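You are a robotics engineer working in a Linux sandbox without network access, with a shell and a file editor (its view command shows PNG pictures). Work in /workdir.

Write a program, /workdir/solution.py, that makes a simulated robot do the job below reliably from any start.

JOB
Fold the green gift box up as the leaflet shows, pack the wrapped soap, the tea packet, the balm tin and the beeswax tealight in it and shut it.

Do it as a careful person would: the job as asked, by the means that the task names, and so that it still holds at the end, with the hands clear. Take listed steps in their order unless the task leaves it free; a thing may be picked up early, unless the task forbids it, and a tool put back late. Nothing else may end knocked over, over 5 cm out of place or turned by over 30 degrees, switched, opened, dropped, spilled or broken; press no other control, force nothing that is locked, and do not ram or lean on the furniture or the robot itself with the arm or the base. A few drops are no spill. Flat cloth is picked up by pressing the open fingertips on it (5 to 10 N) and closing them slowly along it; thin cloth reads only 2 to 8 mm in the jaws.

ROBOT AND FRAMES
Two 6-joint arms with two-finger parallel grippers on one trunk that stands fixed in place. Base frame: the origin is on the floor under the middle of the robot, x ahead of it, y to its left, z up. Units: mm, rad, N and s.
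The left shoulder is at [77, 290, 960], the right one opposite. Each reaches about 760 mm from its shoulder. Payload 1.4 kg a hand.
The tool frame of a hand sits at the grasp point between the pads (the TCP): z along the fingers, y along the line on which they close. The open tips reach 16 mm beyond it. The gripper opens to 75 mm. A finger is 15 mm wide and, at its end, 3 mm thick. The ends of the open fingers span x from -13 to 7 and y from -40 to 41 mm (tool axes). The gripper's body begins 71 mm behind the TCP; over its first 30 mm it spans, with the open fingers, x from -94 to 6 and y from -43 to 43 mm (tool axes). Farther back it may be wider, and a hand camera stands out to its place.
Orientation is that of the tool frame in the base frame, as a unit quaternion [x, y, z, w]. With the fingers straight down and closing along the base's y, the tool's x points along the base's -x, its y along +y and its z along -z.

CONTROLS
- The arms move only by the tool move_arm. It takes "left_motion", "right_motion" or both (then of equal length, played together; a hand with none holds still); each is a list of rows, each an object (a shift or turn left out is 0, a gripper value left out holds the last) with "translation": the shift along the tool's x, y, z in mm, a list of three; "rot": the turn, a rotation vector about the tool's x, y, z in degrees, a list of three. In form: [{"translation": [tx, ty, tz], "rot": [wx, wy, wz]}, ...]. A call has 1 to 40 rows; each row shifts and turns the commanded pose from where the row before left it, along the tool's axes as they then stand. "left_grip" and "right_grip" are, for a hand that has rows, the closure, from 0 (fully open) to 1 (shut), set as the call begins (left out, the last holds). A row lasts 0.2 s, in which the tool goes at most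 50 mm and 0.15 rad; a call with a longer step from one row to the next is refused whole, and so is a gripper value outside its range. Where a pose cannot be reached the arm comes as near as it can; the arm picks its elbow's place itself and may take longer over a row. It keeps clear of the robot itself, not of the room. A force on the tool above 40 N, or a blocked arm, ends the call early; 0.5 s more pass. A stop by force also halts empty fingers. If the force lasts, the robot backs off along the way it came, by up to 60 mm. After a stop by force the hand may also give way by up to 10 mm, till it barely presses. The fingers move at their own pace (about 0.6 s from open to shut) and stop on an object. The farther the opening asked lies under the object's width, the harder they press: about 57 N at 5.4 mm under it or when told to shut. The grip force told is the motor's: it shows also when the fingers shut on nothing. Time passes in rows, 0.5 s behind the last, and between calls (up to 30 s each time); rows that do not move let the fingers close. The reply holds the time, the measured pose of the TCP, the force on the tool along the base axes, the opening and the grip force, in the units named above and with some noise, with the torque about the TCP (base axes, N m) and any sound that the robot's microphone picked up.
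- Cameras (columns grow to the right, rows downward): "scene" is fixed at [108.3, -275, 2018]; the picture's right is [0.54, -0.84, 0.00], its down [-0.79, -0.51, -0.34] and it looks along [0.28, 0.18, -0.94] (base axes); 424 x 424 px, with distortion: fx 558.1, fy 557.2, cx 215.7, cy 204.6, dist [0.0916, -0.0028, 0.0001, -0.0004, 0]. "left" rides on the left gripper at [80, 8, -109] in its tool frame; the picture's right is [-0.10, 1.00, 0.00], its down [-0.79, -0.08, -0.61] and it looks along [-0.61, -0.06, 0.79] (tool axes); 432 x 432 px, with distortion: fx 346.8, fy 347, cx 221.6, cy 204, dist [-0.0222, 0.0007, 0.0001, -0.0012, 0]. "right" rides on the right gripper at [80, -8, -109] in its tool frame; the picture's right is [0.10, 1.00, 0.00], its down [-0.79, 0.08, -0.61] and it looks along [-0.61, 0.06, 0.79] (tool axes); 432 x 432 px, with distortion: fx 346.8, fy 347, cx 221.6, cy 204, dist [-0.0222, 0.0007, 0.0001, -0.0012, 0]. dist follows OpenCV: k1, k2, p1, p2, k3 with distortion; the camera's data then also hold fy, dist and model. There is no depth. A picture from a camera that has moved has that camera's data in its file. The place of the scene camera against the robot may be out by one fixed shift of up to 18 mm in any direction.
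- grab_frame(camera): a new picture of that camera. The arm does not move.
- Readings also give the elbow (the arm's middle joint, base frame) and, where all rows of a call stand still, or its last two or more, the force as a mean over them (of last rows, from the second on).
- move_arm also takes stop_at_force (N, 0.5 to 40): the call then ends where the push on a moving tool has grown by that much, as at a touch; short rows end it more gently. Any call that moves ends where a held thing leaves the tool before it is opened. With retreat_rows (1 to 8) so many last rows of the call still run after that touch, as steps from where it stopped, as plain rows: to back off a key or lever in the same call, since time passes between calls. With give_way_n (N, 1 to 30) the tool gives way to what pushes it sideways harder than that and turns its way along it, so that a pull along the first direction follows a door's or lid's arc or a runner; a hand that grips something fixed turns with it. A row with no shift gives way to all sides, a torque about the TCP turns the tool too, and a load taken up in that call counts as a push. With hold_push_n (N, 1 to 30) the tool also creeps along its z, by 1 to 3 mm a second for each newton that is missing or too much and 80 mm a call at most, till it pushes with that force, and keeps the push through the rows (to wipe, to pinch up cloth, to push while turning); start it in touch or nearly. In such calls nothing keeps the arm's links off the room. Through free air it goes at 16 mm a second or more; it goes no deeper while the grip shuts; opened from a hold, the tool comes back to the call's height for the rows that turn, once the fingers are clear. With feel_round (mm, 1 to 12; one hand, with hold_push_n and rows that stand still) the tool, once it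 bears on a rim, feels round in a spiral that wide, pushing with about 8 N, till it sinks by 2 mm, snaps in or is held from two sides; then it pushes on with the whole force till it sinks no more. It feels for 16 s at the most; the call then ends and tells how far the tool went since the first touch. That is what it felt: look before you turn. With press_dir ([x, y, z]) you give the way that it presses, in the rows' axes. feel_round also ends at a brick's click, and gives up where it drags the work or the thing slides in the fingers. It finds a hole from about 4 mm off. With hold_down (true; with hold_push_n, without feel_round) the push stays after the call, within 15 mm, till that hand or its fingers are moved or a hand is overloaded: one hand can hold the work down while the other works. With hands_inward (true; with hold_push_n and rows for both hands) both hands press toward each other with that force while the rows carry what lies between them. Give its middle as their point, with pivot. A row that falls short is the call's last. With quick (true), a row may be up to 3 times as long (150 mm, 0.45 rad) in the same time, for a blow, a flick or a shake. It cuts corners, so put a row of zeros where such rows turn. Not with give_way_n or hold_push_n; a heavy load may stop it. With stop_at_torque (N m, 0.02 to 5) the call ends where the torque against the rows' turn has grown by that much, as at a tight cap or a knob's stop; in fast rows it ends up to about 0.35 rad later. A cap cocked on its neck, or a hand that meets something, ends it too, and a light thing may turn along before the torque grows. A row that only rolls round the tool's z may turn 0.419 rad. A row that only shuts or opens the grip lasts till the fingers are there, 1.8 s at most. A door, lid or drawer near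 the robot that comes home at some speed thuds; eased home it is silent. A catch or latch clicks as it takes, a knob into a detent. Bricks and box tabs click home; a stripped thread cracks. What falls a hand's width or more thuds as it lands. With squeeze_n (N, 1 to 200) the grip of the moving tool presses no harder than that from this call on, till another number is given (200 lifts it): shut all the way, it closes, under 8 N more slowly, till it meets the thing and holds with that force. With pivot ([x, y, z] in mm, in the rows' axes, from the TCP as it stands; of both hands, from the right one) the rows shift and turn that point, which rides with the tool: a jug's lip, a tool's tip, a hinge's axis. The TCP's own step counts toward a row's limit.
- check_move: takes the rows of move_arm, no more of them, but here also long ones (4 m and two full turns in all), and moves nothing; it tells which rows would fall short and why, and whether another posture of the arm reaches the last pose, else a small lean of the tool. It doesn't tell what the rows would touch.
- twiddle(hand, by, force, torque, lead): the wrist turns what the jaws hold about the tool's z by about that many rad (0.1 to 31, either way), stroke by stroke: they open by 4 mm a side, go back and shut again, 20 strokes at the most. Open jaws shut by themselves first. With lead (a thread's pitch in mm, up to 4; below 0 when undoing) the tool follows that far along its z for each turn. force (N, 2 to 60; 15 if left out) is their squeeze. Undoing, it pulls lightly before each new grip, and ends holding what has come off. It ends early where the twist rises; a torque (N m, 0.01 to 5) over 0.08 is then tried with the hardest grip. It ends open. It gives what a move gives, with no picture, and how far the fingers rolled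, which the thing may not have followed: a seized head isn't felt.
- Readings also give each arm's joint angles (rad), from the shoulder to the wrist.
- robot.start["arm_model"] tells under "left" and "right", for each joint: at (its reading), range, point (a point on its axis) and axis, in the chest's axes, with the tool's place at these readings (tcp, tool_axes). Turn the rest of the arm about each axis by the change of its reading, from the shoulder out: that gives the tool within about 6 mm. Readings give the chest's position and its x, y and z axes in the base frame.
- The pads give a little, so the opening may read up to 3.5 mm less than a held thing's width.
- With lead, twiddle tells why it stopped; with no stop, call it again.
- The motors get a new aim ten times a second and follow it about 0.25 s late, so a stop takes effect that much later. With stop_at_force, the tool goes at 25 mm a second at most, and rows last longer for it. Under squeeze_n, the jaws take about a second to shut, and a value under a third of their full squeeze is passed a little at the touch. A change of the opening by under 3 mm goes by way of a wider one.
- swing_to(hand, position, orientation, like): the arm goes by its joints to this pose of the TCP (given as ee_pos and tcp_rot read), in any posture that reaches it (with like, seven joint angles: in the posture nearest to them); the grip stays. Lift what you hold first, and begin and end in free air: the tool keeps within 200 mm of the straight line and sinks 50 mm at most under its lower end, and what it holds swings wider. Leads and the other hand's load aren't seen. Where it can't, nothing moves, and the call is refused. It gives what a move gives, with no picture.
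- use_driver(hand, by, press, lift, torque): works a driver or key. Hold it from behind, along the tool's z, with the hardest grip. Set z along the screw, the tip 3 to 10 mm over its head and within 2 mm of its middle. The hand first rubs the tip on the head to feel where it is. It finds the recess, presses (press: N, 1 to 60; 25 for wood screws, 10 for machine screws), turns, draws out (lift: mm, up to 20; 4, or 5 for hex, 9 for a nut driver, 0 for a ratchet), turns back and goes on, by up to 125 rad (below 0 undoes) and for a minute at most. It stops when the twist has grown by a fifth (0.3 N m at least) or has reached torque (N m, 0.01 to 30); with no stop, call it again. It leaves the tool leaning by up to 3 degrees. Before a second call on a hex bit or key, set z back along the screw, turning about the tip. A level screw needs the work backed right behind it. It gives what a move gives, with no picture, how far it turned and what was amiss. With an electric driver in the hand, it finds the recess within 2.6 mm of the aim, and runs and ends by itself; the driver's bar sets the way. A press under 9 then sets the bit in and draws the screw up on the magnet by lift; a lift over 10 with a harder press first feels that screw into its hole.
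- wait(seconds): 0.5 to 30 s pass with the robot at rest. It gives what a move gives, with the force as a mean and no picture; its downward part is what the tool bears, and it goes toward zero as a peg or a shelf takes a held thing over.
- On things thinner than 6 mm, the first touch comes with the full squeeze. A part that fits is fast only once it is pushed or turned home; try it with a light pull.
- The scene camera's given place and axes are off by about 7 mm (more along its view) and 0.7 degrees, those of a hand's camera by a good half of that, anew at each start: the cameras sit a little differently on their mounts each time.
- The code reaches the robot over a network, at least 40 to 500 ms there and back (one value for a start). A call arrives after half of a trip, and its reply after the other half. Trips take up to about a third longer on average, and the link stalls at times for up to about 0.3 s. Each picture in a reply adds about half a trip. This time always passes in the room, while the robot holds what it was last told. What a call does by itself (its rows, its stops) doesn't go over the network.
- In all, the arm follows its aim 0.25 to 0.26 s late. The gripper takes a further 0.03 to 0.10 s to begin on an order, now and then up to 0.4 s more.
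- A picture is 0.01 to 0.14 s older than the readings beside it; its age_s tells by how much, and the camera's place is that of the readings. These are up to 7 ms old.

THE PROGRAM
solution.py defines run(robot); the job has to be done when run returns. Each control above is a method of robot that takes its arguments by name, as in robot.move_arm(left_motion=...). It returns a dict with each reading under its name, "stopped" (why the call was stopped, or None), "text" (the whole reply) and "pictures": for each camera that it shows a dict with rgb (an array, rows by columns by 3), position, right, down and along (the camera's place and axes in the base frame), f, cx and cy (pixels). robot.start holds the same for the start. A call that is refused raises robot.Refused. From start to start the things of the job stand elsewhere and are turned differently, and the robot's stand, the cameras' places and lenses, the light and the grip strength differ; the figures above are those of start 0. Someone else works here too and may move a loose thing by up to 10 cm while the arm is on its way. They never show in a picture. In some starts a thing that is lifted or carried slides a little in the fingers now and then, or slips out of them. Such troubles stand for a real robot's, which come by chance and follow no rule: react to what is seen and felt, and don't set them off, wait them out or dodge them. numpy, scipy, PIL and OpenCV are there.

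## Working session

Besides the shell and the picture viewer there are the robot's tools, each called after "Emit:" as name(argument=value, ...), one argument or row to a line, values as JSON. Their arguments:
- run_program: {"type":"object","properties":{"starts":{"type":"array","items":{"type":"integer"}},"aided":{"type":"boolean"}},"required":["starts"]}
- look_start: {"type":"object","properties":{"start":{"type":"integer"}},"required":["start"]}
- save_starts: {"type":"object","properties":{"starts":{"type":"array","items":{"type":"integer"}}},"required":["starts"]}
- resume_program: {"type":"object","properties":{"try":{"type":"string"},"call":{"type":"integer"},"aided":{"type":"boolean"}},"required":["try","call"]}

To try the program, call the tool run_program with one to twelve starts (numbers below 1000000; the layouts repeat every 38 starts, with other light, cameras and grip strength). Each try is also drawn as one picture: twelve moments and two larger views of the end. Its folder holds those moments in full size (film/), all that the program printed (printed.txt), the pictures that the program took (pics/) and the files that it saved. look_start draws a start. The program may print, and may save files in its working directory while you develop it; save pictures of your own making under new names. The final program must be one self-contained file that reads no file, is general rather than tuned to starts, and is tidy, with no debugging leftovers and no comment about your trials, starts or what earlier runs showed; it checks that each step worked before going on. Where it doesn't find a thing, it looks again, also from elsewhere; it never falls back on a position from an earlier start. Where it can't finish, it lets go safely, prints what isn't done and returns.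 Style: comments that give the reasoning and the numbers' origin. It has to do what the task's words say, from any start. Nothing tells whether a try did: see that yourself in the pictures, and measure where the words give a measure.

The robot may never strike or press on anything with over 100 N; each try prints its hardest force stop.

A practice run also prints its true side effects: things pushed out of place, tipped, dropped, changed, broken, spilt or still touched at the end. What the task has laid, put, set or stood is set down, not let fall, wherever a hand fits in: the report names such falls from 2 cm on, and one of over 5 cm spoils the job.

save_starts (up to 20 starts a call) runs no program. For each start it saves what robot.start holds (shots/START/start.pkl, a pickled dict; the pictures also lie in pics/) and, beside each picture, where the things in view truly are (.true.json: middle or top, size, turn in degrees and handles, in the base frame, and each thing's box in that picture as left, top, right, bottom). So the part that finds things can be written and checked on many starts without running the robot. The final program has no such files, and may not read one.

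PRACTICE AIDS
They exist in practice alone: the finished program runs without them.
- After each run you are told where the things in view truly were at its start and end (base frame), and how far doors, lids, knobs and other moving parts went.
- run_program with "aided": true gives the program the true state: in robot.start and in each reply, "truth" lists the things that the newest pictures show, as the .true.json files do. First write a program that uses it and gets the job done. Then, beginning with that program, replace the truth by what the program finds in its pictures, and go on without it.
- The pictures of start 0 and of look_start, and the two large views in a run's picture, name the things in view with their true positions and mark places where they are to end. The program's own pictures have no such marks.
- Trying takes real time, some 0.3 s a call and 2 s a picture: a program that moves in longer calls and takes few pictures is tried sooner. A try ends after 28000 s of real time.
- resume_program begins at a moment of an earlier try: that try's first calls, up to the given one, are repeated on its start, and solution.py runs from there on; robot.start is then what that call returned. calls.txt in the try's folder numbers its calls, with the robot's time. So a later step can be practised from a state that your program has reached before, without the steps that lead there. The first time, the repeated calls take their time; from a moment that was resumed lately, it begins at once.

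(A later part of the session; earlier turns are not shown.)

```bash
cd /workdir; sed -n 300,540p src/i_fold.py; cat src/j_shift.py
```

```text
    One open hand does it all: its outer finger backs the front wall, its inner one works the inner wall.
    """

    def __init__(self, box):
        super().__init__(box, 'front')
        self.result = LOCKED
        self.before = self.tip(self.start) + [24, 0]
        ways = list(product(FLIPS, (0, 15, -15, 25, -25)))
        places = [self.before + [0, 70], self.before, self.tip(self.start), self.tip(60), self.tip(90)]
        keys = [[self.pose(way, place) for place in places] + [self.pose(way, [2, 12], 0)] for way in ways]
        self.work = Part(ways, [0.1 * abs(lean) for _, lean in ways], keys, 50, self.box.cloud(family('front')))
        self.help = holding(hold_spots(box, 'inner'), self.box.cloud())

    def tip(self, angle):
        """The outer fingertip against the front wall, a little under its top."""
        height = np.interp(angle, [min(self.start, 80), 90], [self.length * sin(min(self.start, 60)) - 8, 38])
        return np.array([(height * cos(angle) + 1.5) / sin(angle), height])

    def pose(self, way, place, tilt=33, opening=JAWS, force=ZERO):
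        axes, corner = self.axes_and_corner(*way, -tilt)
        return Pose(self.crease + self.out * place[0] + EZ * place[1], axes, [corner, way[0] * opening / 2, 16], force)

    def perform(self, rig, plan):
        way, out = plan.way, self.out

        def push(angle):
            share = (angle - self.start) / max(90 - self.start, 1)
            return self.pose(way, self.tip(angle), force=(-out - EZ * (angle - self.start) / 100) * 6.5 * share)

        def inner_tip():
            return hand.where([0, -way[0] * hand.arm.opening / 2, 16])[2] - self.crease[2]

        rig.expected = {'front': 52, 'top': 90}  # until the tabs are home
        hand, hold = self.take_up(rig, plan, self.pose(way, self.before + [0, 70]), JAWS)
        hand.glide(self.pose(way, self.before))
        hand.settle(self.pose(way, self.before), 2.5)
        hand.glide(self.pose(way, self.tip(self.start)), 5)
        hand.play([push(angle) for angle in blend(self.start, 90, 8)])
        hand.settle(push(90), 2)
        dbg_at(rig, 'upright', 'front', 'top', 'inner', 'front ear+', 'front ear-', 'side+', 'side-')  #DBG
        # With the jaws at 36 mm the inner finger lies on the inner wall, with leverage to spare.
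        width, height = 36, self.tip(90)[1]
        hand.play([self.pose(way, [1, height], 33, JAWS + (width - JAWS) * f, -out * 6.5 - EZ * 2) for f in (0.2, 0.55, 0.9, 1, 1)], width)
        if hand.arm.opening > width + 4:
            raise Trouble('the inner wall has caught between the fingers')
        if hand.where([0, way[0] * width / 2, 16])[1] < self.crease[1] - 10:
            raise Trouble('the front wall has fallen back')
        hand.untrim()
        force, tilt, last = 3, 33, inner_tip()
        for _ in range(12):
            force, tilt = min(force + 2.5, 18), max(0, tilt - 8)
            aim = np.clip(last - 12 - width * sin(tilt), 12, height)
            # When the wall gives, the hand drops to its command; that must not lie under the table.
            aim = max(aim, hand.sag(self.pose(way, [1, aim], tilt, width, -EZ * force)) - 2)
            hand.play([self.pose(way, [1, aim], tilt, width, -out * 3 - EZ * force)] * 3)
            force -= 2.5 * (inner_tip() < last - 4)  # no harder while it gives
            last = inner_tip()
            dbg_at(rig, 'down %.0f N aim %.0f tip %.0f' % (force, aim, last), 'front', 'top', 'inner', 'front ear+', 'front ear-')  #DBG
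            if last < 19:
                break
        else:
            raise Trouble('the inner wall does not go down')
        clicked = any(self.squeeze(hand, way) for _ in range(4))
        # Walls that have been squeezed a dozen times and stay together were home already.
        if clicked or rig.tried[self.label] > 2:
            rig.box, rig.expected = rig.box.bent(LOCKED), {}
        else:
            rig.expected = {'front': 89, 'top': 90}
        hand.play([self.pose(way, [9.5, z], 0, 25) for z in (25, 45, 70, 90)])
        hold.release()

    def squeeze(self, hand, way):
        """Press the two walls together, 9 mm thick, and draw the inner one down. True if the tabs click home."""
        clicks, width = hand.rig.clicks, hand.arm.opening
        hand.play([self.pose(way, [1.5, 13], 0, width + (9 - width) * f) for f in (0.15, 0.4, 0.65, 0.9, 1, 1)], 0, squeeze_n=25)
        # The tabs scrape over the floor, which takes the full squeeze; that needs two seconds to build up.
        hand.play([self.pose(way, [1.5, 13], 0, 9)] * 12, 0, squeeze_n=200)
        dbg_at(hand.rig, 'squeezed %.1f %.0f N' % (hand.arm.opening, hand.rig.reply[hand.name + '_grip_force']), 'front', 'top', 'inner')  #DBG
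        for squeeze, pushes in ((20, (4, 8, 12, 12)), (8, (12, 12, 12, 12, 8, 4, 0))):
            hand.play([self.pose(way, [1.5, 13], 0, 9, -EZ * push) for push in pushes], 0, squeeze_n=squeeze)
            dbg_at(hand.rig, 'drawn %.1f %.0f N z %.0f' % (hand.arm.opening, hand.rig.reply[hand.name + '_grip_force'], hand.where(TIP)[2]), 'front', 'top', 'inner')  #DBG
        hand.play([self.pose(way, [1.5 + 8 * f, 13], 0, 9 + 16 * f) for f in (0.5, 1, 1)], 25, squeeze_n=200)
        dbg_at(hand.rig, 'opened', 'front', 'top', 'inner')  #DBG
        return hand.rig.clicks > clicks


LEANS = list(product(FLIPS, (0, 15, -15, 30, -30)))


def outside(box, name, y, **angles):
    """The middle of a panel's outer face at y of the blank, with these creases bent."""
    return box.bent(angles).on(name, [0, y, -1])


class StandBack(Step):
    """Lift the lid by its flap, go under it with the shut fingers, and push the back wall upright."""

    def __init__(self, box):
        super().__init__(box, 'back')
        self.back, self.lid = box.angles['back'], box.angles['lid']
        self.flat = self.back + self.lid < 14
        self.result = {'back': 42, 'lid': 5}
        keys = [[self.under(way, 0, 90), self.under(way, 0), self.under(way, 0.5), self.under(way, 1)]
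                + [self.at_flap(way, 0, 40), self.at_flap(way, 1)] * self.flat for way in LEANS]
        self.work = Part(LEANS, [0.1 * abs(lean) for _, lean in LEANS], keys, 0, self.box.cloud(family('back')))
        self.help = holding(hold_spots(box, 'back'), np.vstack([self.box.bent(self.raised(f)).cloud() for f in (0, 0.5, 1)]))

    def raised(self, f):
        back, lid = (10, 8) if self.flat else (self.back, self.lid)
        return {'back': back + (93 - back) * f, 'lid': lid + (20 - lid) * min(1, 2 * f)}

    def under(self, way, f, away=0, force=ZERO):
        place = outside(self.box, 'lid', 165 - 25 * min(1, 2 * f), **self.raised(f)) + (EY + 0.1 * EZ) * away
        return Pose(place, straddle(EY, *way, 10 * f - 62), force=force)

    def at_flap(self, way, f, away=0, force=ZERO):
        place = outside(self.box, 'flap', 256, back=self.back + (32 - self.back) * f, lid=self.lid + (20 - self.lid) * f)
        return Pose(place + EY * away, straddle(EY, *way, -55), force=force)

    def perform(self, rig, plan):
        way = plan.way
        first = self.at_flap(way, 0, 45) if self.flat else self.under(way, 0, 160)
        hand, hold = self.take_up(rig, plan, first.moved(EZ * 50), 0)
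        hand.glide(first)
        if self.flat:
            def lifting(f):
                along, up = EY * cos(52 * f) + EZ * sin(52 * f), EZ * cos(52 * f) - EY * sin(52 * f)
                return self.at_flap(way, f, 0, up * 1.5 * min(1, 4 * f) - along * 3.5)

            # Once lifted, the lid stays some 25 mm off the table at its end.
            hand.settle(self.at_flap(way, 0, 40), 2.5)
            hand.glide(self.at_flap(way, 0), 8)
            hand.play([lifting(f) for f in [*np.linspace(0, 1, 14), 1, 1]])
            dbg_at(rig, 'lifted', 'back', 'lid', 'flap')  #DBG
            hand.play([lifting(f) for f in (0.85, 0.7, 0.55, 0.45)] + [self.at_flap(way, 0.4, away) for away in (10, 25, 45)])
            hand.glide(self.under(way, 0, 125))
            dbg_at(rig, 'behind', 'back', 'lid', 'flap')  #DBG

        def push(f):
            return self.under(way, f, 0, (EZ * (1 - f) - EY * (0.3 + f)) * 3)

        hand.glide(self.under(way, 0, 70))
        hand.play([self.under(way, 0.25 * f, (70 + 30 * f) * (1 - f)) for f in np.linspace(0, 1, 9)]
                  + [push(f) for f in blend(0.25, 1, 14)])
        hand.settle(push(1), 3, 2)
        dbg_at(rig, 'up', 'back', 'lid', 'flap')  #DBG
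        hand.untrim()
        hand.play([self.under(way, f) for f in (0.85, 0.7, 0.55, 0.45)] + [self.under(way, 0.4, away) for away in (20, 45, 70, 100)])
        hold.release()


class Shut(Step):
    """One open hand brings the lid over from behind; the other braces the box and tucks the flap in."""

    meetings = ((0, 3, 0), (1, 4, 0))

    def __init__(self, box):
        super().__init__(box, 'lid')
        self.back, self.lid, self.flap = (box.angles[name] for name in ('back', 'lid', 'flap'))
        self.result = {'back': 90, 'lid': 92, 'flap': 86}
        costs, cloud = [0.2 * abs(lean) for _, lean in LEANS], ZERO[None]
        self.work = Part(LEANS, costs, [[self.behind(way, self.back, self.lid, 85, 48, away=away) for away in (50, 0)]
                                        + [self.behind(way, 90, 15, 85, 48)] + [self.astride(way, lid) for lid in (63, 76, 90)]
                                        for way in LEANS], JAWS, cloud)
        self.help = Part(LEANS, costs, [[self.tuck(way, *key) for key in ((-55, 58, 4), (-53, 40, 12), (-71, 45, 35), (-105, 80, 0))]
                                        for way in LEANS], 0, cloud)

    def behind(self, way, back, lid, reach, tilt, forward=0, down=0, brace=0, away=0):
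        """The upper fingertip on the lid, reach mm from its crease; the lower one may push the back wall with brace."""
        place = outside(self.box, 'lid', 118 + reach, back=back, lid=lid) + (EY + 0.3 * EZ) * away
        return Pose(place, straddle(EY, *way, -tilt), [0, -way[0] * 38.5, 16], -EY * forward - EZ * down,
                    (np.array([0, way[0] * 37.5, 16]), -EY * brace))

    def astride(self, way, lid, down=3.5, brace=0):
        """The upper fingertip on the lid, and the lower one behind the upright back wall, 39 mm up."""
        def span(reach):
            return outside(self.box, 'lid', 118 + reach, back=90, lid=lid) - [0, 71, 39]

        reach = brentq(lambda r: np.linalg.norm(span(r)) - 76, 40, 90)
        return self.behind(way, 90, lid, reach, np.arctan2(span(reach)[2], -span(reach)[1]) / DEG, 0, down, brace)

    def tuck(self, way, y, z, tilt, push=0, down=0):
        return Pose([0, y, z], straddle(EY, *way, tilt), [0, way[0] * 3, 16], EY * push - EZ * down)

    def flap_edge(self, flap):
        """y and z for fingertips that reach 12 mm below the flap's edge, with the lid at 63 degrees."""
        return outside(self.box, 'flap', 287.5, back=90, lid=63, flap=flap)[1:] - [0, 12]

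    def perform(self, rig, plan):
        way, front = plan.way, plan.other_way
        start = self.behind(way, self.back, self.lid, 85, 48, away=50)
        goals = {plan.hand: start.moved(EZ * 20), OTHER[plan.hand]: self.tuck(front, -100, 80, 35)}
        rig.travel({name: goal.within(rig.box) for name, goal in goals.items()}, {plan.hand: JAWS, OTHER[plan.hand]: 0})
        confirm_box(rig, OTHER[plan.hand])
        closer, tucker = (Hand(rig, name, rig.box) for name in goals)

        def both(steps):
            play_together(dict(zip((closer, tucker), zip(*steps))))
            dbg_at(rig, 'upper %s tuck %s' % (closer.where([0, -way[0] * 38.5, 16])[1:], tucker.where([0, front[0] * 3, 16])[1:]), 'back', 'lid', 'flap')  #DBG

        def folding(flap):
            force, f = min(6, 2 + (flap - self.flap) / 7), (flap - self.flap) / (108 - self.flap)
            return self.astride(way, 63, 3, force), self.tuck(front, *self.flap_edge(flap), 4 * f, force)

        tucker.glide(self.tuck(front, -76, 45, 35))
        tucker.settle(self.tuck(front, -72, 45, 35), 2)
        closer.glide(self.behind(way, self.back, self.lid, 85, 48))
        # The back wall comes up against the ears, and then the lid folds over; the front is braced meanwhile.
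        both([(self.behind(way, back, lid, 85, 48, 1.5 * f, 1.5 * f), self.tuck(front, -71, 45, 35, f))
              for back, lid, f in blend((self.back, self.lid, 0), (90, 15, 1), 10)])
        both([(self.behind(way, 90, lid, reach, tilt, 2, down), self.tuck(front, -71, 45, 35, 2))
              for lid, reach, tilt, down in blend((15, 85, 48, 2), (42, 72, 42, 3.5), 7)])
        tucker.untrim()
        both([(self.behind(way, 90, 42, 72, 42, forward, 3.5), self.tuck(front, y, z, tilt))
              for forward, y, z, tilt in blend((1, -71, 45, 35), (0, -115, 70, 25), 4)])
        both([(self.astride(way, lid), self.tuck(front, -115, z, tilt)) for lid, z, tilt in blend((45, 70, 25), (63, 80, 0), 6)])
        # With the lid at 63 degrees, the flap's edge clears the front wall as it is folded under.
        y, z = self.flap_edge(self.flap)
        settle_together({closer: self.astride(way, 63), tucker: self.tuck(front, y - 12, z, 0)}, 2, 3)
        both([(self.astride(way, 63, 3.5, force), self.tuck(front, y - gap, z, 0, force)) for gap, force in ((8, 0), (4, 0), (0, 1), (0, 2))])
        both([folding(flap) for flap in blend(self.flap, (self.flap + 108) / 2, 5)])
        both([folding(flap) for flap in blend((self.flap + 108) / 2, 108, 5)])
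        settle_together(dict(zip((closer, tucker), folding(108))), 2, 3)
        # The fingers guide the flap down behind the front wall, and slip out as the lid comes home.
        both([(self.astride(way, lid, down, 5), self.tuck(front, y, z, tilt, 5, 1))
              for lid, down, y, z, tilt in blend((63, 3, *self.flap_edge(108), 4), (75, 7, -52, 36, 12), 7)])
        both([(self.astride(way, lid, down, force), self.tuck(front, y, z, 12, force))
              for lid, down, force, y, z in blend((75, 9, 5, -52, 36), (82, 13, 2, -57, 50), 5)])
        both([(self.astride(way, lid, 13, force), self.tuck(front, y, z, 12))
              for lid, force, y, z in blend((82, 2, -57, 50), (86, 0, -100, 90), 5)])
        closer.untrim()
        closer.play([self.astride(way, 90, down) for down in (12, 13, 13, 13)])
        closer.play([self.astride(way, 90, down) for down in (10, 5, 0)]
                    + [self.astride(way, 90).moved((EZ + EY / 3) * z) for z in (5, 12, 25, 45, 70, 100)])

# ---------------------------------------------------------------- shifting the box

def between(start, goal, f):
    return Box(start.p + (goal.p - start.p) * f, start.yaw + wrap(goal.yaw - start.yaw) * f, start.angles)


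def stages(start, goal, count=3):
    return [between(start, goal, f) for f in np.linspace(0, 1, count)]


def shift_of(start, goal):
    """The farthest that either end of the box moves (mm)."""
    return max(np.linalg.norm(goal.at(0, y, 0) - start.at(0, y, 0)) for y in (-100, 230))


class Drag(Step):
    """Slide the card along with shut fingertips pressed on it: the pads hold better than the table does.

    Two hands can turn it too. One hand alone, near the middle, only draws it along.
    """

    FORCE = 8.0
    OVERSHOOT = 1.22  # the card creeps under the pads, and follows about four fifths of the way
    meetings = [(k, k, 0) for k in (0, 1, 2, 4)]

    def __init__(self, box, hands):
        super().__init__(box, 'box')

        def pressing(rows, shortlist):
            spots = [(self.FORCE, x, y, CARD) for x in (-45, 0, 45) for y in rows if lies_flat(box, y)]
            return holding(spots, self.box.cloud(), shortlist)

        self.work = pressing((150, 190, 225) if hands == 2 else (20, 95), 30)
        self.help = pressing((-95, -30, 20), 100) if hands == 2 else None

    def perform(self, rig, plan, goal):
        holds = [Hold(rig, name, way) for name, way in ((plan.hand, plan.way), (OTHER[plan.hand], plan.other_way)) if way]
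        rig.travel({**ASIDE, **{hold.name: hold.pose(50).within(rig.box) for hold in holds}}, dict.fromkeys(HANDS, 0))
        confirm_box(rig, plan.hand)
        start, leads = rig.box, {hold: ZERO for hold in holds}

        def spot(hold, f):
            return between(start, goal, f).at(*hold.spot)

        def play(steps):
            def pose(hold, f, height, press, pull):
                friction = unit(spot(hold, f + 0.01) - spot(hold, f) + 1e-9) * 0.5 * self.FORCE
                return Pose(spot(hold, f) + EZ * height + leads[hold] * pull, between(start, goal, f).axes @ hold.axes,
                            hold.corner, friction * pull - EZ * self.FORCE * press)

            rig.run({hold.name: [hold.arm.target(pose(hold, *step)) for step in steps] for hold in holds})

        def misses(f):
            return np.array([spot(hold, f) - hold.arm.where(hold.corner) for hold in holds]) * [1, 1, 0]

        play([(0, height, 0, 0) for height in (38, 26, 16, 10, 6, 3, 0, -2)] + [(0, 0, press, 0) for press in (0.4, 0.8, 1)])
        at_first = misses(0)
        marks = blend(0, 1, int(shift_of(start, goal) / 7) + 2)
        for part in np.split(marks, range(10, len(marks), 10)) + [[1, 1, 1]] * 3:
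            play([(f, 0, 1, 1) for f in part])
            behind = misses(part[-1]) - at_first
            dbg('  drag %.2f' % part[-1], *behind[:, :2])  #DBG
            if part[-1] == 1 and np.abs(behind).max() < 5:
                break
            leads = {hold: np.clip(leads[hold] + 0.7 * miss, -30, 30) for hold, miss in zip(holds, behind)}
        play([(1, 0, share, share ** 2) for share in (0.7, 0.4, 0.1)] + [(1, height, 0, 0) for height in (10, 30, 50, 70)])


class Tow(Step):
    """Once the front wall is locked it is stiff enough to be a handle."""

    OVERSHOOT = 1.0

    def __init__(self, box):
        super().__init__(box, 'box')
        ways = list(product((0, -35, 35), FLIPS, (0, 15, -15, 30, -30)))
        self.work = Part(ways, [0.05 * abs(x) + 0.1 * abs(lean) for x, _, lean in ways],
                         [[self.pose(way, lift) for lift in (0, 60)] for way in ways], 30, self.box.cloud(family('front')))

    def pose(self, way, lift=0):
        return Pose([way[0], -65, 30 + lift], straddle(EY, *way[1:], 0))

    def perform(self, rig, plan, goal):
        hand, _ = self.take_up(rig, plan, self.pose(plan.way, 60), 30)
        grip, start = self.pose(plan.way), rig.box
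        hand.settle(self.pose(plan.way, 45), 2.5)
        hand.glide(grip, 8)
        hand.settle(grip, 2)
        if not 4 < hand.pinch(grip, 30) < 14:
            if hand.arm.opening > 14 and rig.box.angles['back'] < 25:  # the inner wall has sprung out
                rig.box, rig.expected = rig.box.bent({'top': 80, 'inner': 60}), {'top': 80}
            raise Trouble('the front wall is not in the fingers')
        hand = Hand(rig, plan.hand)
        hand.play([grip.within(box) for box in stages(start, goal, int(shift_of(start, goal) / 10) + 3)])
        hand.frame = goal
        hand.settle(grip, 3, 2)
        hand.play([self.pose(plan.way, lift) for lift in (0, 0, 0, 10, 25, 45, 65)], 30, squeeze_n=200)


def box_clearance(rig, boxes):
    """Room (mm) between the box at these places and the other things on the table."""
    cloud = Box(ZERO, 0, boxes[0].angles).cloud()
    return min(rig.room.distance(box.p + cloud @ box.axes.T).min() for box in boxes)


def ground_of(boxes):
    """Points of the box that are low enough to meet a gift, at all these places."""
    cloud = Box(ZERO, 0, boxes[0].angles).cloud()
    return np.vstack([box.p + cloud[cloud[:, 2] < 25] @ box.axes.T for box in boxes])


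def gifts_in_the_way(rig, start, goal):
    """Loose gifts that the box would sweep along, or that would lie too near it at the goal."""
    sweep, there = ground_of(stages(start, goal, 7)[1:]), ground_of([goal])
    return [gift for gift in loose_gifts(rig)
            if gift.side_distance(sweep).min() < 12 or gift.side_distance(there).min() < 30]


def best_place(rig, steps, floor):
    """The place for the box that suits the next step, and as many as may be of those after it.

    Each step that can be done there saves a shift of the box, and counts 8; a gift
    that has to make room costs 4. Gives the place and the next step's score.
    """
    box, facing = rig.box, 180 * round(rig.box.yaw / 180)
    least = min(20, box_clearance(rig, [box]))
    places = [Box((x, y), facing + yaw, box.angles)
              for x in np.arange(max(rig.room.near + 45, 310), 570, 30) for y in range(-300, 301, 50)
              for yaw in range(-30, 31, 15)]
    places = [place for place in places if abs(place.at(0, 80, 0)[1]) < 210
              and box_clearance(rig, [place]) >= 20 and box_clearance(rig, stages(box, place, 5)) >= least - 5]
    scores = {place: steps[0].plan(rig, [place], [], floor).score for place in places}
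    values = {place: score - 0.01 * shift_of(box, place) - 4 * len(gifts_in_the_way(rig, box, place))
              for place, score in scores.items() if score > floor}
    if not values:
        return box, NO_PLAN.score
    going = [place for place in values if scores[place] > GOOD + 2]
    for step in steps[1:]:
        going = sorted(going, key=values.get, reverse=True)[:40]
        later = {place: step.plan(rig, [place], [], GOOD + 2).score for place in going}
        going = [place for place in going if later[place] > GOOD + 2]
        for place in going:
            values[place] += 8 + 0.3 * min(later[place], 4)
    place = max(values, key=values.get)
    dbg('best place', place.p[:2], place.yaw, '%.0f value %.0f' % (scores[place], values[place]), 'of', len(places), len(values))  #DBG
    return place, scores[place]


def shift_box(rig, goal):
    """Take the box to a place, in as few pulls as the arms' reach allows."""
    for _ in range(4):
        for gift in gifts_in_the_way(rig, rig.box, goal):
            park(rig, gift.name, ground_of(stages(rig.box, goal, 7)))
        box = rig.box
        if is_locked(box):
            options = [(Tow(box), goal, 0)]
        else:
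            options = [(Drag(box, 2), goal, 0), (Drag(box, 1), Box(goal.p, box.yaw, box.angles), 14)]
        pulls = [(step, between(box, end, f), cost + 20 * (1 - f)) for step, end, cost in options for f in (1, 0.6, 0.3)]
        pulls = [(step.plan(rig, stages(box, between(box, end, step.OVERSHOOT)), loose_gifts(rig)), step, end, cost)
                 for step, end, cost in pulls
                 if shift_of(box, end) > 15 and box_clearance(rig, [end]) > min(10, box_clearance(rig, [box]))]
        plan, step, end, _ = max(pulls, key=lambda pull: pull[0].score - pull[3], default=(NO_PLAN,) * 4)
        dbg('shift', plan[:4], 'to', getattr(end, 'p', 0), getattr(end, 'yaw', 0))  #DBG
        if plan.score < WORST:
            raise Trouble('there is no way to shift the box')
        step.perform(rig, plan, between(box, end, step.OVERSHOOT))
        rig.box = end
        check_box(rig)
        if shift_of(rig.box, goal) < 25:
            return
```

```bash
cd /workdir; cat src/g_look.py src/k_carry.py
```

```text
# ---------------------------------------------------------------- looking

def viewpoint(rig, hand, points, opening, distances, dislike, other):
    """The pose from which a hand's camera shows most of some points, with the other arm's balls at `other`.

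    dislike gives a cost from the distance, the line of sight and the tool's axes.
    """
    arm, camera = rig.arms[hand], rig.cameras[hand]
    seat, seat_axes = camera.seat()
    sights = [(0, 0)] + list(product(range(0, 360, 30), (15, 30, 45, 55)))
    table = np.array([(distance, toward, 180 - tilt, roll) for distance in distances
                      for toward, tilt in sights for roll in range(0, 360, 20)], float)
    aimed = Rotation.from_euler('ZYZ', table[:, 1:], degrees=True).as_matrix()
    # The fingers fill the picture's lower middle, so the camera aims a little above them.
    axes = aimed @ turn(EX * (-9 if opening else -14) * DEG)
    eye, tool = points.mean(0) - aimed[..., 2] * table[:, :1], axes @ seat_axes.T
    p = eye - tool @ seat
    _, slack, joints, _ = arm.solve(p, tool)
    keep = slack > 0.1
    table, aimed, axes, eye, tool, p, slack, joints = (a[keep] for a in (table, aimed, axes, eye, tool, p, slack, joints))
    balls = arm.balls(p, tool, joints, opening)
    margin = np.minimum(rig.clearance(balls, rig.gifts.values(), rig.box and cKDTree(rig.box.cloud())) - 20, (slack - 0.1) * 120)
    pixels = camera.pixels((points - eye[:, None]) @ axes)
    seen = camera.within(pixels)
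    columns, rows = (pixels * seen[..., None]).astype(int).transpose(2, 0, 1)
    seen &= camera.hand_mask(opening)[rows, columns] == 0
    value = 40 * seen.mean(1) + np.minimum(margin, 10) - dislike(table[:, 0], aimed[..., 2], tool)
    best = (-np.inf, None)
    for k in np.argsort(-value):
        if value[k] <= best[0]:
            break
        if margin[k] > 0 and ball_gap(balls[k], other) > 45:
            rays, offsets = unit(points - eye[k]), other[:, :3] - eye[k]
            aside = (offsets ** 2).sum(1) - np.maximum(rays @ offsets.T, 0) ** 2
            hidden = seen[k] & (aside < (other[:, 3] + 20) ** 2).any(1)
            best = max(best, (value[k] - 40 * hidden.mean(), k))
    if best[1] is None:
        return None, None
    return Pose(p[best[1]], tool[best[1]], ZERO), balls[best[1]]


def tilt_of(sight):
    return np.arccos(np.clip(-sight[..., 2], -1, 1)) / DEG


def look(rig, points, distances, tilt, stereo=True):
    """Take a picture with each hand of its points, from about that tilt, both at once. The fingers are shut."""
    goals, sights = {}, []
    balls = {hand: rig.arms[hand].balls_at(rig.arms[hand].target(HOME[hand])[:6], 0) for hand in HANDS}
    for hand in points:
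        def dislike(distance, sight, tool):
            # Each hand keeps to its own side, and two lines of sight tell most when 50 degrees apart.
            cost = 0.04 * (distance - distances[0]) + 0.25 * np.abs(tilt_of(sight) - tilt) + 12 * np.maximum(SIDE[hand] * sight[:, 1] + 0.2, 0)
            return cost + sum(0.25 * np.maximum(50 - np.arccos(np.clip(sight @ before, -1, 1)) / DEG, 0) for before in sights)

        pose, there = viewpoint(rig, hand, points[hand], 0, distances, dislike, balls[OTHER[hand]])
        if pose:
            goals[hand], balls[hand] = pose, there
            sights += [unit(points[hand].mean(0) - pose.p - pose.axes @ rig.cameras[hand].seat()[0])] * stereo
    with suppress(CutShort):  # a picture from nearby does as well
        rig.travel({**HOME, **goals}, dict.fromkeys(goals, 0))
    return [rig.snap(hand) for hand in goals]


def patch(x, y, half):
    """Points over a square of the table."""
    return table_grid((x - half, y - half), (x + half + 1, y + half + 1), half / 3).reshape(-1, 3)


def survey(rig, shift):
    """Pictures of all the table that the arms can reach, in overlapping squares."""
    views = []
    for left, right in (((400, 380), (380, -380)), ((480, 500), (480, -250)), ((600, 330), (580, -330)),
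                        ((580, 130), (380, -130)), ((380, 130), (580, -130))):
        squares = {'left': patch(*left, 140) + shift, 'right': patch(*right, 140) + shift}
        views += look(rig, squares, (450, 520), 10, stereo=False)
    return views


def calibration_views(rig, hand):
    """Six pictures of the blank with the fingers open, from postures as unlike as may be."""
    rig.travel({OTHER[hand]: HOME[OTHER[hand]]})
    outline, views = rig.box.corners(), []
    for y, nearest in ((60, 420), (-40, 320), (170, 320), (60, 330), (0, 280), (130, 280)):
        def dislike(distance, sight, tool):
            alike = [np.arccos(np.clip(((tool * view.tool).sum((1, 2)) - 1) / 2, -1, 1)) / DEG for view in views]
            return 0.08 * (distance - nearest) + 0.4 * np.maximum(tilt_of(sight) - 35, 0) - 0.4 * np.min(alike + [0 * distance + 50], 0)

        points = outline[np.abs(rig.box.local(outline)[:, 1] - y) < 190]
        pose, _ = viewpoint(rig, hand, points, JAWS, nearest + np.array([0, 70, 150, 250]), dislike,
                            rig.arms[OTHER[hand]].balls_now())
        if pose:
            with suppress(CutShort):
                rig.travel({hand: pose}, {hand: JAWS})
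            views.append(rig.snap(hand))
    return views


def get_bearings(rig):
    """Find the blank, calibrate the arms on it, and map the table and the gifts."""
    spread = np.r_[30, 30, 5, [1] * len(CREASES)]
    for shift in (ZERO, np.array([-50, 60, 0]), np.array([50, -60, 0])):
        wide = survey(rig, shift)
        rig.box, area = search_box(wide, Box([450, -100], 0), 400, range(0, 360, 10), 30)
        dbg('coarse', rig.box.p, rig.box.yaw, int(area))  #DBG
        if area < 40000:  # under half of the blank
            continue
        rig.room.assume(rig.box.p[0] + 140)
        close = {hand: calibration_views(rig, hand) for hand in HANDS[::-1]}
        views = wide + close['right'] + close['left']
        (box, _, share), = fit_boxes([(rig.box, spread, views)], (40, 40, 30, 30, 20, 15, 10, 6, 4, 3, 3), True)
        for view in views:
            view.mask()
        tips = [tip for own in close.values() if own for tip in fingertips(own)]
        (rig.box, _, share), = fit_boxes([(box, spread, views)], (4, 3, 3), True, tips)
        dbg('calibrated %.2f' % share, len(views), len(tips), 'tips')  #DBG
        if share > 0.65:  # a sound fit has 0.8 to 0.9 of its edges in place
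            break
        for arm in rig.arms.values():
            arm.errors = np.zeros(18)
    else:
        raise Trouble('the flat box was not found')
    rig.box = Box(rig.box.p, rig.box.yaw)
    rig.room.find_edges(views)
    for name in GIFT_SHAPES:
        note_gift(rig, name, views)
    rig.room.find_things(views, wide, rig.box, rig.gifts.values())
    missing = [name for name in GIFT_SHAPES if name not in rig.gifts]
    for name in missing:
        seek_gift(rig, name)
    if missing:
        rig.room.find_things(views, wide, rig.box, rig.gifts.values())


def note_gift(rig, name, views, middle=None, reach=0):
    """Search views for a gift, about a place or all over the table, and note where it lies."""
    low, high = (rig.room.near, rig.room.right), (780, 560)
    if middle is not None:
        low, high = np.maximum(middle[:2] - reach, low), middle[:2] + reach
    gift = find_gift(name, views, low, high, rig.gifts.values(), 0 if middle is None else middle[2] - TABLE)
    gift = dbg_found(name, gift, len(views))  #DBG
    if gift:
        rig.gifts[name] = gift
    return gift


def confirm_gift(rig, hand, gift):
    """Look at a gift from the hand that is over it, and note where it lies."""
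    seen = trace_gift(rig.snap(hand), gift, rig.box)
    dbg_traced(gift, seen)  #DBG
    if seen:
        rig.gifts[gift.name] = seen
    return seen


def seek_gift(rig, name, last=None):
    """Look for a gift about where it last was, and then all over the table."""
    rig.gifts.pop(name, None)
    if last is not None:
        for half in (90, 150):
            if note_gift(rig, name, look(rig, dict.fromkeys(HANDS, patch(*last[:2], half)), (330, 400, 470), 10), last, half + 30):
                return
    for shift in ([40, 50, 0], [-60, -40, 0]):
        if note_gift(rig, name, survey(rig, np.array(shift))):
            return
    raise Trouble('the %s was not found' % name)


def check_box(rig):
    """Look at the box and fit it anew. The creases in rig.expected have been worked, and should have those angles."""
    expected, views = rig.expected, []
    moved = [kin for name in expected for kin in family(name)]
    # A step may have worked, or not at all, or halfway.
    outcomes = [rig.box.bent({name: angle + (rig.box.angles[name] - angle) * f for name, angle in expected.items()})
                for f in (0, 0.5, 1)[:3 if expected else 1]]
    guess = outcomes[0]
    for nearest, tilt in ((330, 35), (440, 20), (380, 45)):
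        points = np.vstack([guess.corners()] + [guess.corners([name]) for name in moved] * 3)
        views = views[-2:] + look(rig, dict.fromkeys(HANDS, points), (nearest, nearest + 70, nearest + 150), tilt)
        if not views:
            continue
        box, spread, share = measure_box(views, guess, list(expected))
        for outcome in outcomes:
            if share < 0.65:  # it may have slid, or someone may have moved it by up to 10 cm
                found = search_box(views, outcome, 150, guess.yaw + np.arange(-48, 49, 6), 0)[0]
                box, spread, share = max((box, spread, share), measure_box(views, found, list(expected)), key=lambda fit: fit[2])
        dbg_box(rig, box, spread, share)  #DBG
        if share > 0.45:
            guess = box
            if share > 0.6 and all(spread[3 + CREASES.index(name)] < 3 for name in expected if name != 'top'):
                break
    if share <= 0.45:
        raise Trouble('the box does not look as it should')
    rig.box, rig.expected = box, {}


def confirm_box(rig, hand):
    """Just before touching the box, see that it is still there, and take this arm's own word for where."""
    spread = np.r_[3, 3, 1, [2] * len(CREASES)]
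    view = rig.snap(hand)
    (box, left, share), = fit_boxes([(rig.box, spread, [view])], (14, 8, 5, 4))
    dbg('  confirm %.2f' % share, rig.box.local(box.p), '%.1f' % (box.yaw - rig.box.yaw), len(view.edges(box, 4)[0]))  #DBG
    if share < 0.3 and len(view.edges(box, 4)[0]) > 25:
        raise Trouble('the box has been moved')
    rig.box = Box(box.p, box.yaw, rig.box.angles)

# ---------------------------------------------------------------- carrying the gifts

GRIP = np.array([-2, 0, 9.0])  # the pads' point that holds a gift
GRIP_LEANS = np.array([10, 0, -11, -22, -32, -40])  # at -22 the flared fingers stand straightest
GRIP_AXES = np.array([straddle(EX, 1, lean, 0) for lean in GRIP_LEANS])

# Places on the box's floor, in the order of packing. They leave room for the
# fingers in between, and for the wings and the flap along the walls.
BERTHS = {'tea packet': (-31, 32), 'soap': (-31, -21), 'balm tin': (38, 30), 'tealight': (38, -24)}
FLOOR_LOW, FLOOR_HIGH = np.array([-72, -48]), np.array([72, 60])

Carry = namedtuple('Carry', 'score hand across pick_axes place_axes goal')


def grip_height(axes):
    """How high up a gift is held, so that the fingertips' lowest corner stays 3.5 mm off the table."""
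    return 3.5 - 7 * axes[..., 2, 2] + np.maximum(-8 * axes[..., 2, 0], 2 * axes[..., 2, 0])


def is_packed(rig, gift):
    return (np.abs(rig.box.local(gift.p)[:2]) < (66, 50)).all() and gift.p[2] > TABLE


def loose_gifts(rig):
    return [gift for gift in rig.gifts.values() if not is_packed(rig, gift)]


def grips(rig, hand, gift, across, spare, walls):
    """For each lean, the best margin with which a hand holds a gift where it lies, and the tool's axes for that.

    The jaws close across the gift or along it, and open by spare (mm) beyond it.
    """
    arm = rig.arms[hand]
    turns = range(0, 360, 20) if gift.round else (90 * across, 90 * across + 180)
    axes = np.array([spin(gift.yaw + yaw) @ GRIP_AXES for yaw in turns])
    p = gift.p + EZ * grip_height(axes)[..., None] - axes @ GRIP
    _, slack, points, _ = arm.solve(p, axes)
    slack = np.minimum(slack, arm.solve(p + EZ * 70, axes)[1])
    balls = arm.balls(p, axes, points, min(2 * gift.half[across] + spare, JAWS))
    gaps = np.min([walls.query(balls[..., :3] + EZ * lift, distance_upper_bound=55)[0] for lift in (0, 40, 80, 120)], 0)
    body = np.nonzero(~ENDS)[0]
    gaps[..., body] = np.minimum(gaps[..., body], balls[..., body, 2] - TABLE - 3)
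    # The balls overstate the thin fingertips by about 4 mm.
    others = [other for other in rig.gifts.values() if other.name != gift.name]
    idle = rig.arms[OTHER[hand]]
    idle = idle.balls_at(idle.target(ASIDE[idle.hand])[:6], 0)
    apart = Step.gaps(balls.reshape(-1, *idle.shape), idle).reshape(slack.shape) - 40
    margins = np.min([(slack - 0.08) * 120, apart, (gaps - balls[..., 3]).min(-1), rig.clearance(balls, others) + 4], 0)
    best = (worth(margins) + np.minimum(slack, 0.6)).argmax(0)
    return margins[best, range(len(best))], axes[best, range(len(best))]


def plan_carries(rig, gift, goals):
    """The best way to carry a gift to each of some goals. It stays level, so the hand keeps its lean."""
    cloud = rig.box.cloud()
    walls = cKDTree(np.vstack([cloud[cloud[:, 2] > TABLE + 8], ZERO]))
    carries = [Carry(NO_PLAN.score, None, 0, None, None, goal) for goal in goals]
    for hand, across in product(HANDS, range(2 - gift.round)):
        picks, pick_axes = grips(rig, hand, gift, across, 24, walls)
        costs = 0.08 * np.abs(GRIP_LEANS + 11) + 4 * rig.tried[gift.name, hand, across]
        for k, goal in enumerate(goals):
            if (worth(picks) - costs).max() > carries[k].score:
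                places, place_axes = grips(rig, hand, goal, across, 8, walls)
                scores = worth(np.minimum(picks, places)) + 0.1 * worth(np.maximum(picks, places)) - costs
                lean = scores.argmax()
                if scores[lean] > carries[k].score:
                    carries[k] = Carry(scores[lean], hand, across, pick_axes[lean], place_axes[lean], goal)
    return carries


def gap_to_gifts(rig, gift):
    outline = gift.corners()[:24]
    return min([other.side_distance(outline).min() for other in rig.gifts.values() if other.name != gift.name], default=99)


def plan_packing(rig, gift):
    """The best carry to the gift's berth, or a little beside it if the others have not landed on theirs."""
    carries = []
    shifts = list(product((0, -5, 5), repeat=2))
    goals = [Gift(gift.name, rig.box.at(*np.add(BERTHS[gift.name], shift), CARD), rig.box.yaw) for shift in shifts]
    for shift, carry in zip(shifts, plan_carries(rig, gift, goals)):
        outline = rig.box.local(carry.goal.corners())[:, :2]
        margin = min(gap_to_gifts(rig, carry.goal) - 4, (outline - FLOOR_LOW).min(), (FLOOR_HIGH - outline).min())
        carries.append(carry._replace(score=carry.score + min(margin, 3) - 0.1 * np.hypot(*shift)))
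    return max(carries, key=lambda carry: carry.score)


def park(rig, name, keep_off, to_pack=False):
    """Set a gift down on free table, well off some points; with to_pack, where it is easy to pack from."""
    nearest = cKDTree(np.vstack([keep_off, ground_of([rig.box])])[:, :2])

    def value(spot):
        gaps = nearest.query(spot.p[:2])[0], rig.room.distance(spot.p[None])[0], gap_to_gifts(rig, spot)
        if min(np.subtract(gaps, (65, 60, 22))) < 0:
            return -np.inf
        x, y, _ = rig.box.local(spot.p)
        in_lane = abs(x) < 80 and 0 < y < 480 and rig.box.angles['back'] < 33  # a hand must get under the lid from there
        return np.minimum(gaps, (110 if to_pack else 170, 120, 45)) @ (0.1, 0.1, 0.3) - 0.015 * np.linalg.norm(spot.p - gift.p) - 6 * in_lane

    for _ in range(3):
        gift, options = rig.gifts[name], []
        spots = table_grid((rig.room.near + 45, rig.room.right + 45), (640, 520), 35).reshape(-1, 3)
        values = {spot: value(spot) for spot in (Gift(name, p) for p in spots)}
        for spot in sorted(values, key=values.get, reverse=True)[:150]:
            if values[spot] == -np.inf or len(options) > (30 if gift.round else 120):
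                break
            goals = [Gift(name, spot.p, yaw) for yaw in range(0, 1 if gift.round else 180, 30)]
            options += [(min(carry.score, 8) + values[spot], carry) for carry in plan_carries(rig, gift, goals) if carry.score > WORST]
        options.sort(key=lambda option: -option[0])
        if to_pack:
            options = [(value + 2 * min(plan_packing(rig, carry.goal).score, 0), carry) for value, carry in options[:40]]
        if not options:
            raise Trouble('there is no way to move the ' + name)
        if carry_gift(rig, max(options, key=lambda option: option[0])[1]):
            return
    raise Trouble('the %s could not be moved aside' % name)


def carry_gift(rig, carry):
    """Take a gift to its goal and see it there. False if it was not where it had been."""
    goal, name = carry.goal, carry.goal.name
    hand, gift, width = Hand(rig, carry.hand), rig.gifts[name], 2 * goal.half[carry.across]
    dbg('carry', name, '%.0f' % carry.score, carry.hand, carry.across, gift.p[:2], '->', goal.p[:2], round(goal.yaw))  #DBG

    def taking(lift):
        return Pose(gift.p + EZ * (grip_height(axes) + lift), axes, GRIP)

    axes = carry.pick_axes
    rig.travel({**ASIDE, carry.hand: taking(48)}, {carry.hand: min(width + 24, JAWS)})
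    seen = confirm_gift(rig, carry.hand, gift)
    if not seen:
        seek_gift(rig, name, gift.p)
        return False
    gift, axes = seen, spin((seen.yaw - gift.yaw) * (not gift.round)) @ axes
    hand.glide(taking(25))
    hand.settle(taking(22))
    hand.glide(taking(0), 6)
    hand.settle(taking(0), 2, 2)
    if abs(hand.pinch(taking(0), 20) - width + 1) > 5:
        dbg_gift(rig, name, 'missed %.1f' % hand.arm.opening, hand.where(GRIP))  #DBG
        rig.tried[name, carry.hand, carry.across] += 1
        rig.let_go()
        seek_gift(rig, name, gift.p)
        return False
    dbg_gift(rig, name, 'gripped %.1f' % hand.arm.opening, hand.where(GRIP))  #DBG
    # The jaws have centred the gift between them; the other two ways it stays as it lay.
    pose = hand.arm.pose()
    foot = (gift.p - pose.p) @ pose.axes * [1, 0, 1]
    hand.arm.load = (rig.gifts.pop(name).corners() - gift.p) @ pose.axes + foot
    place_axes = carry.place_axes @ axes.T @ pose.axes

    def setting(lift):
        return Pose(goal.p + EZ * lift, place_axes, foot)

    try:
        hand.play([taking(lift) for lift in (4, 12, 24, 38)])
        rig.travel({carry.hand: setting(72 if goal.p[2] > TABLE else 35)})
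        if goal.p[2] > TABLE:
            hand.settle(setting(68), 2.5)
        hand.glide(setting(26), 10)
        hand.settle(setting(24))
        hand.glide(setting(0), 5)
        hand.settle(setting(-1.5), 2, 2)
    except Trouble as trouble:
        print('Carrying the %s: %s' % (name, trouble))
        last = hand.where(foot)
        put_down(rig, hand, foot)
        seek_gift(rig, name, last * [1, 1, 0] + EZ * TABLE)
        return False
    dbg_gift(rig, name, 'down %.1f' % hand.arm.opening, hand.where(foot))  #DBG
    hand.play([setting(-1)] * 4, min(width + 8, JAWS), squeeze_n=200)
    hand.arm.load = np.zeros((0, 3))
    hand.untrim()
    hand.play([setting(lift) for lift in (3, 9, 18, 30, 42)])
    rig.gifts[name] = goal
    seen = confirm_gift(rig, carry.hand, goal)
    hand.play([setting(lift) for lift in (58, 75)])
    if not seen:
        seek_gift(rig, name, goal.p)
    dbg_gift(rig, name, 'left', rig.gifts[name].p)  #DBG
    return True


def put_down(rig, hand, foot):
    """After a mishap: lower what the hand may still hold till it rests, and let go."""
    if hand.arm.opening > 25:
        start = hand.arm.pose()
        try:
            hand.glide(start.moved(EZ * (TABLE - hand.where(foot)[2])), 6)
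        except Trouble:
            pass  # it has come to rest on something
    hand.arm.load = np.zeros((0, 3))
    rig.let_go()
```

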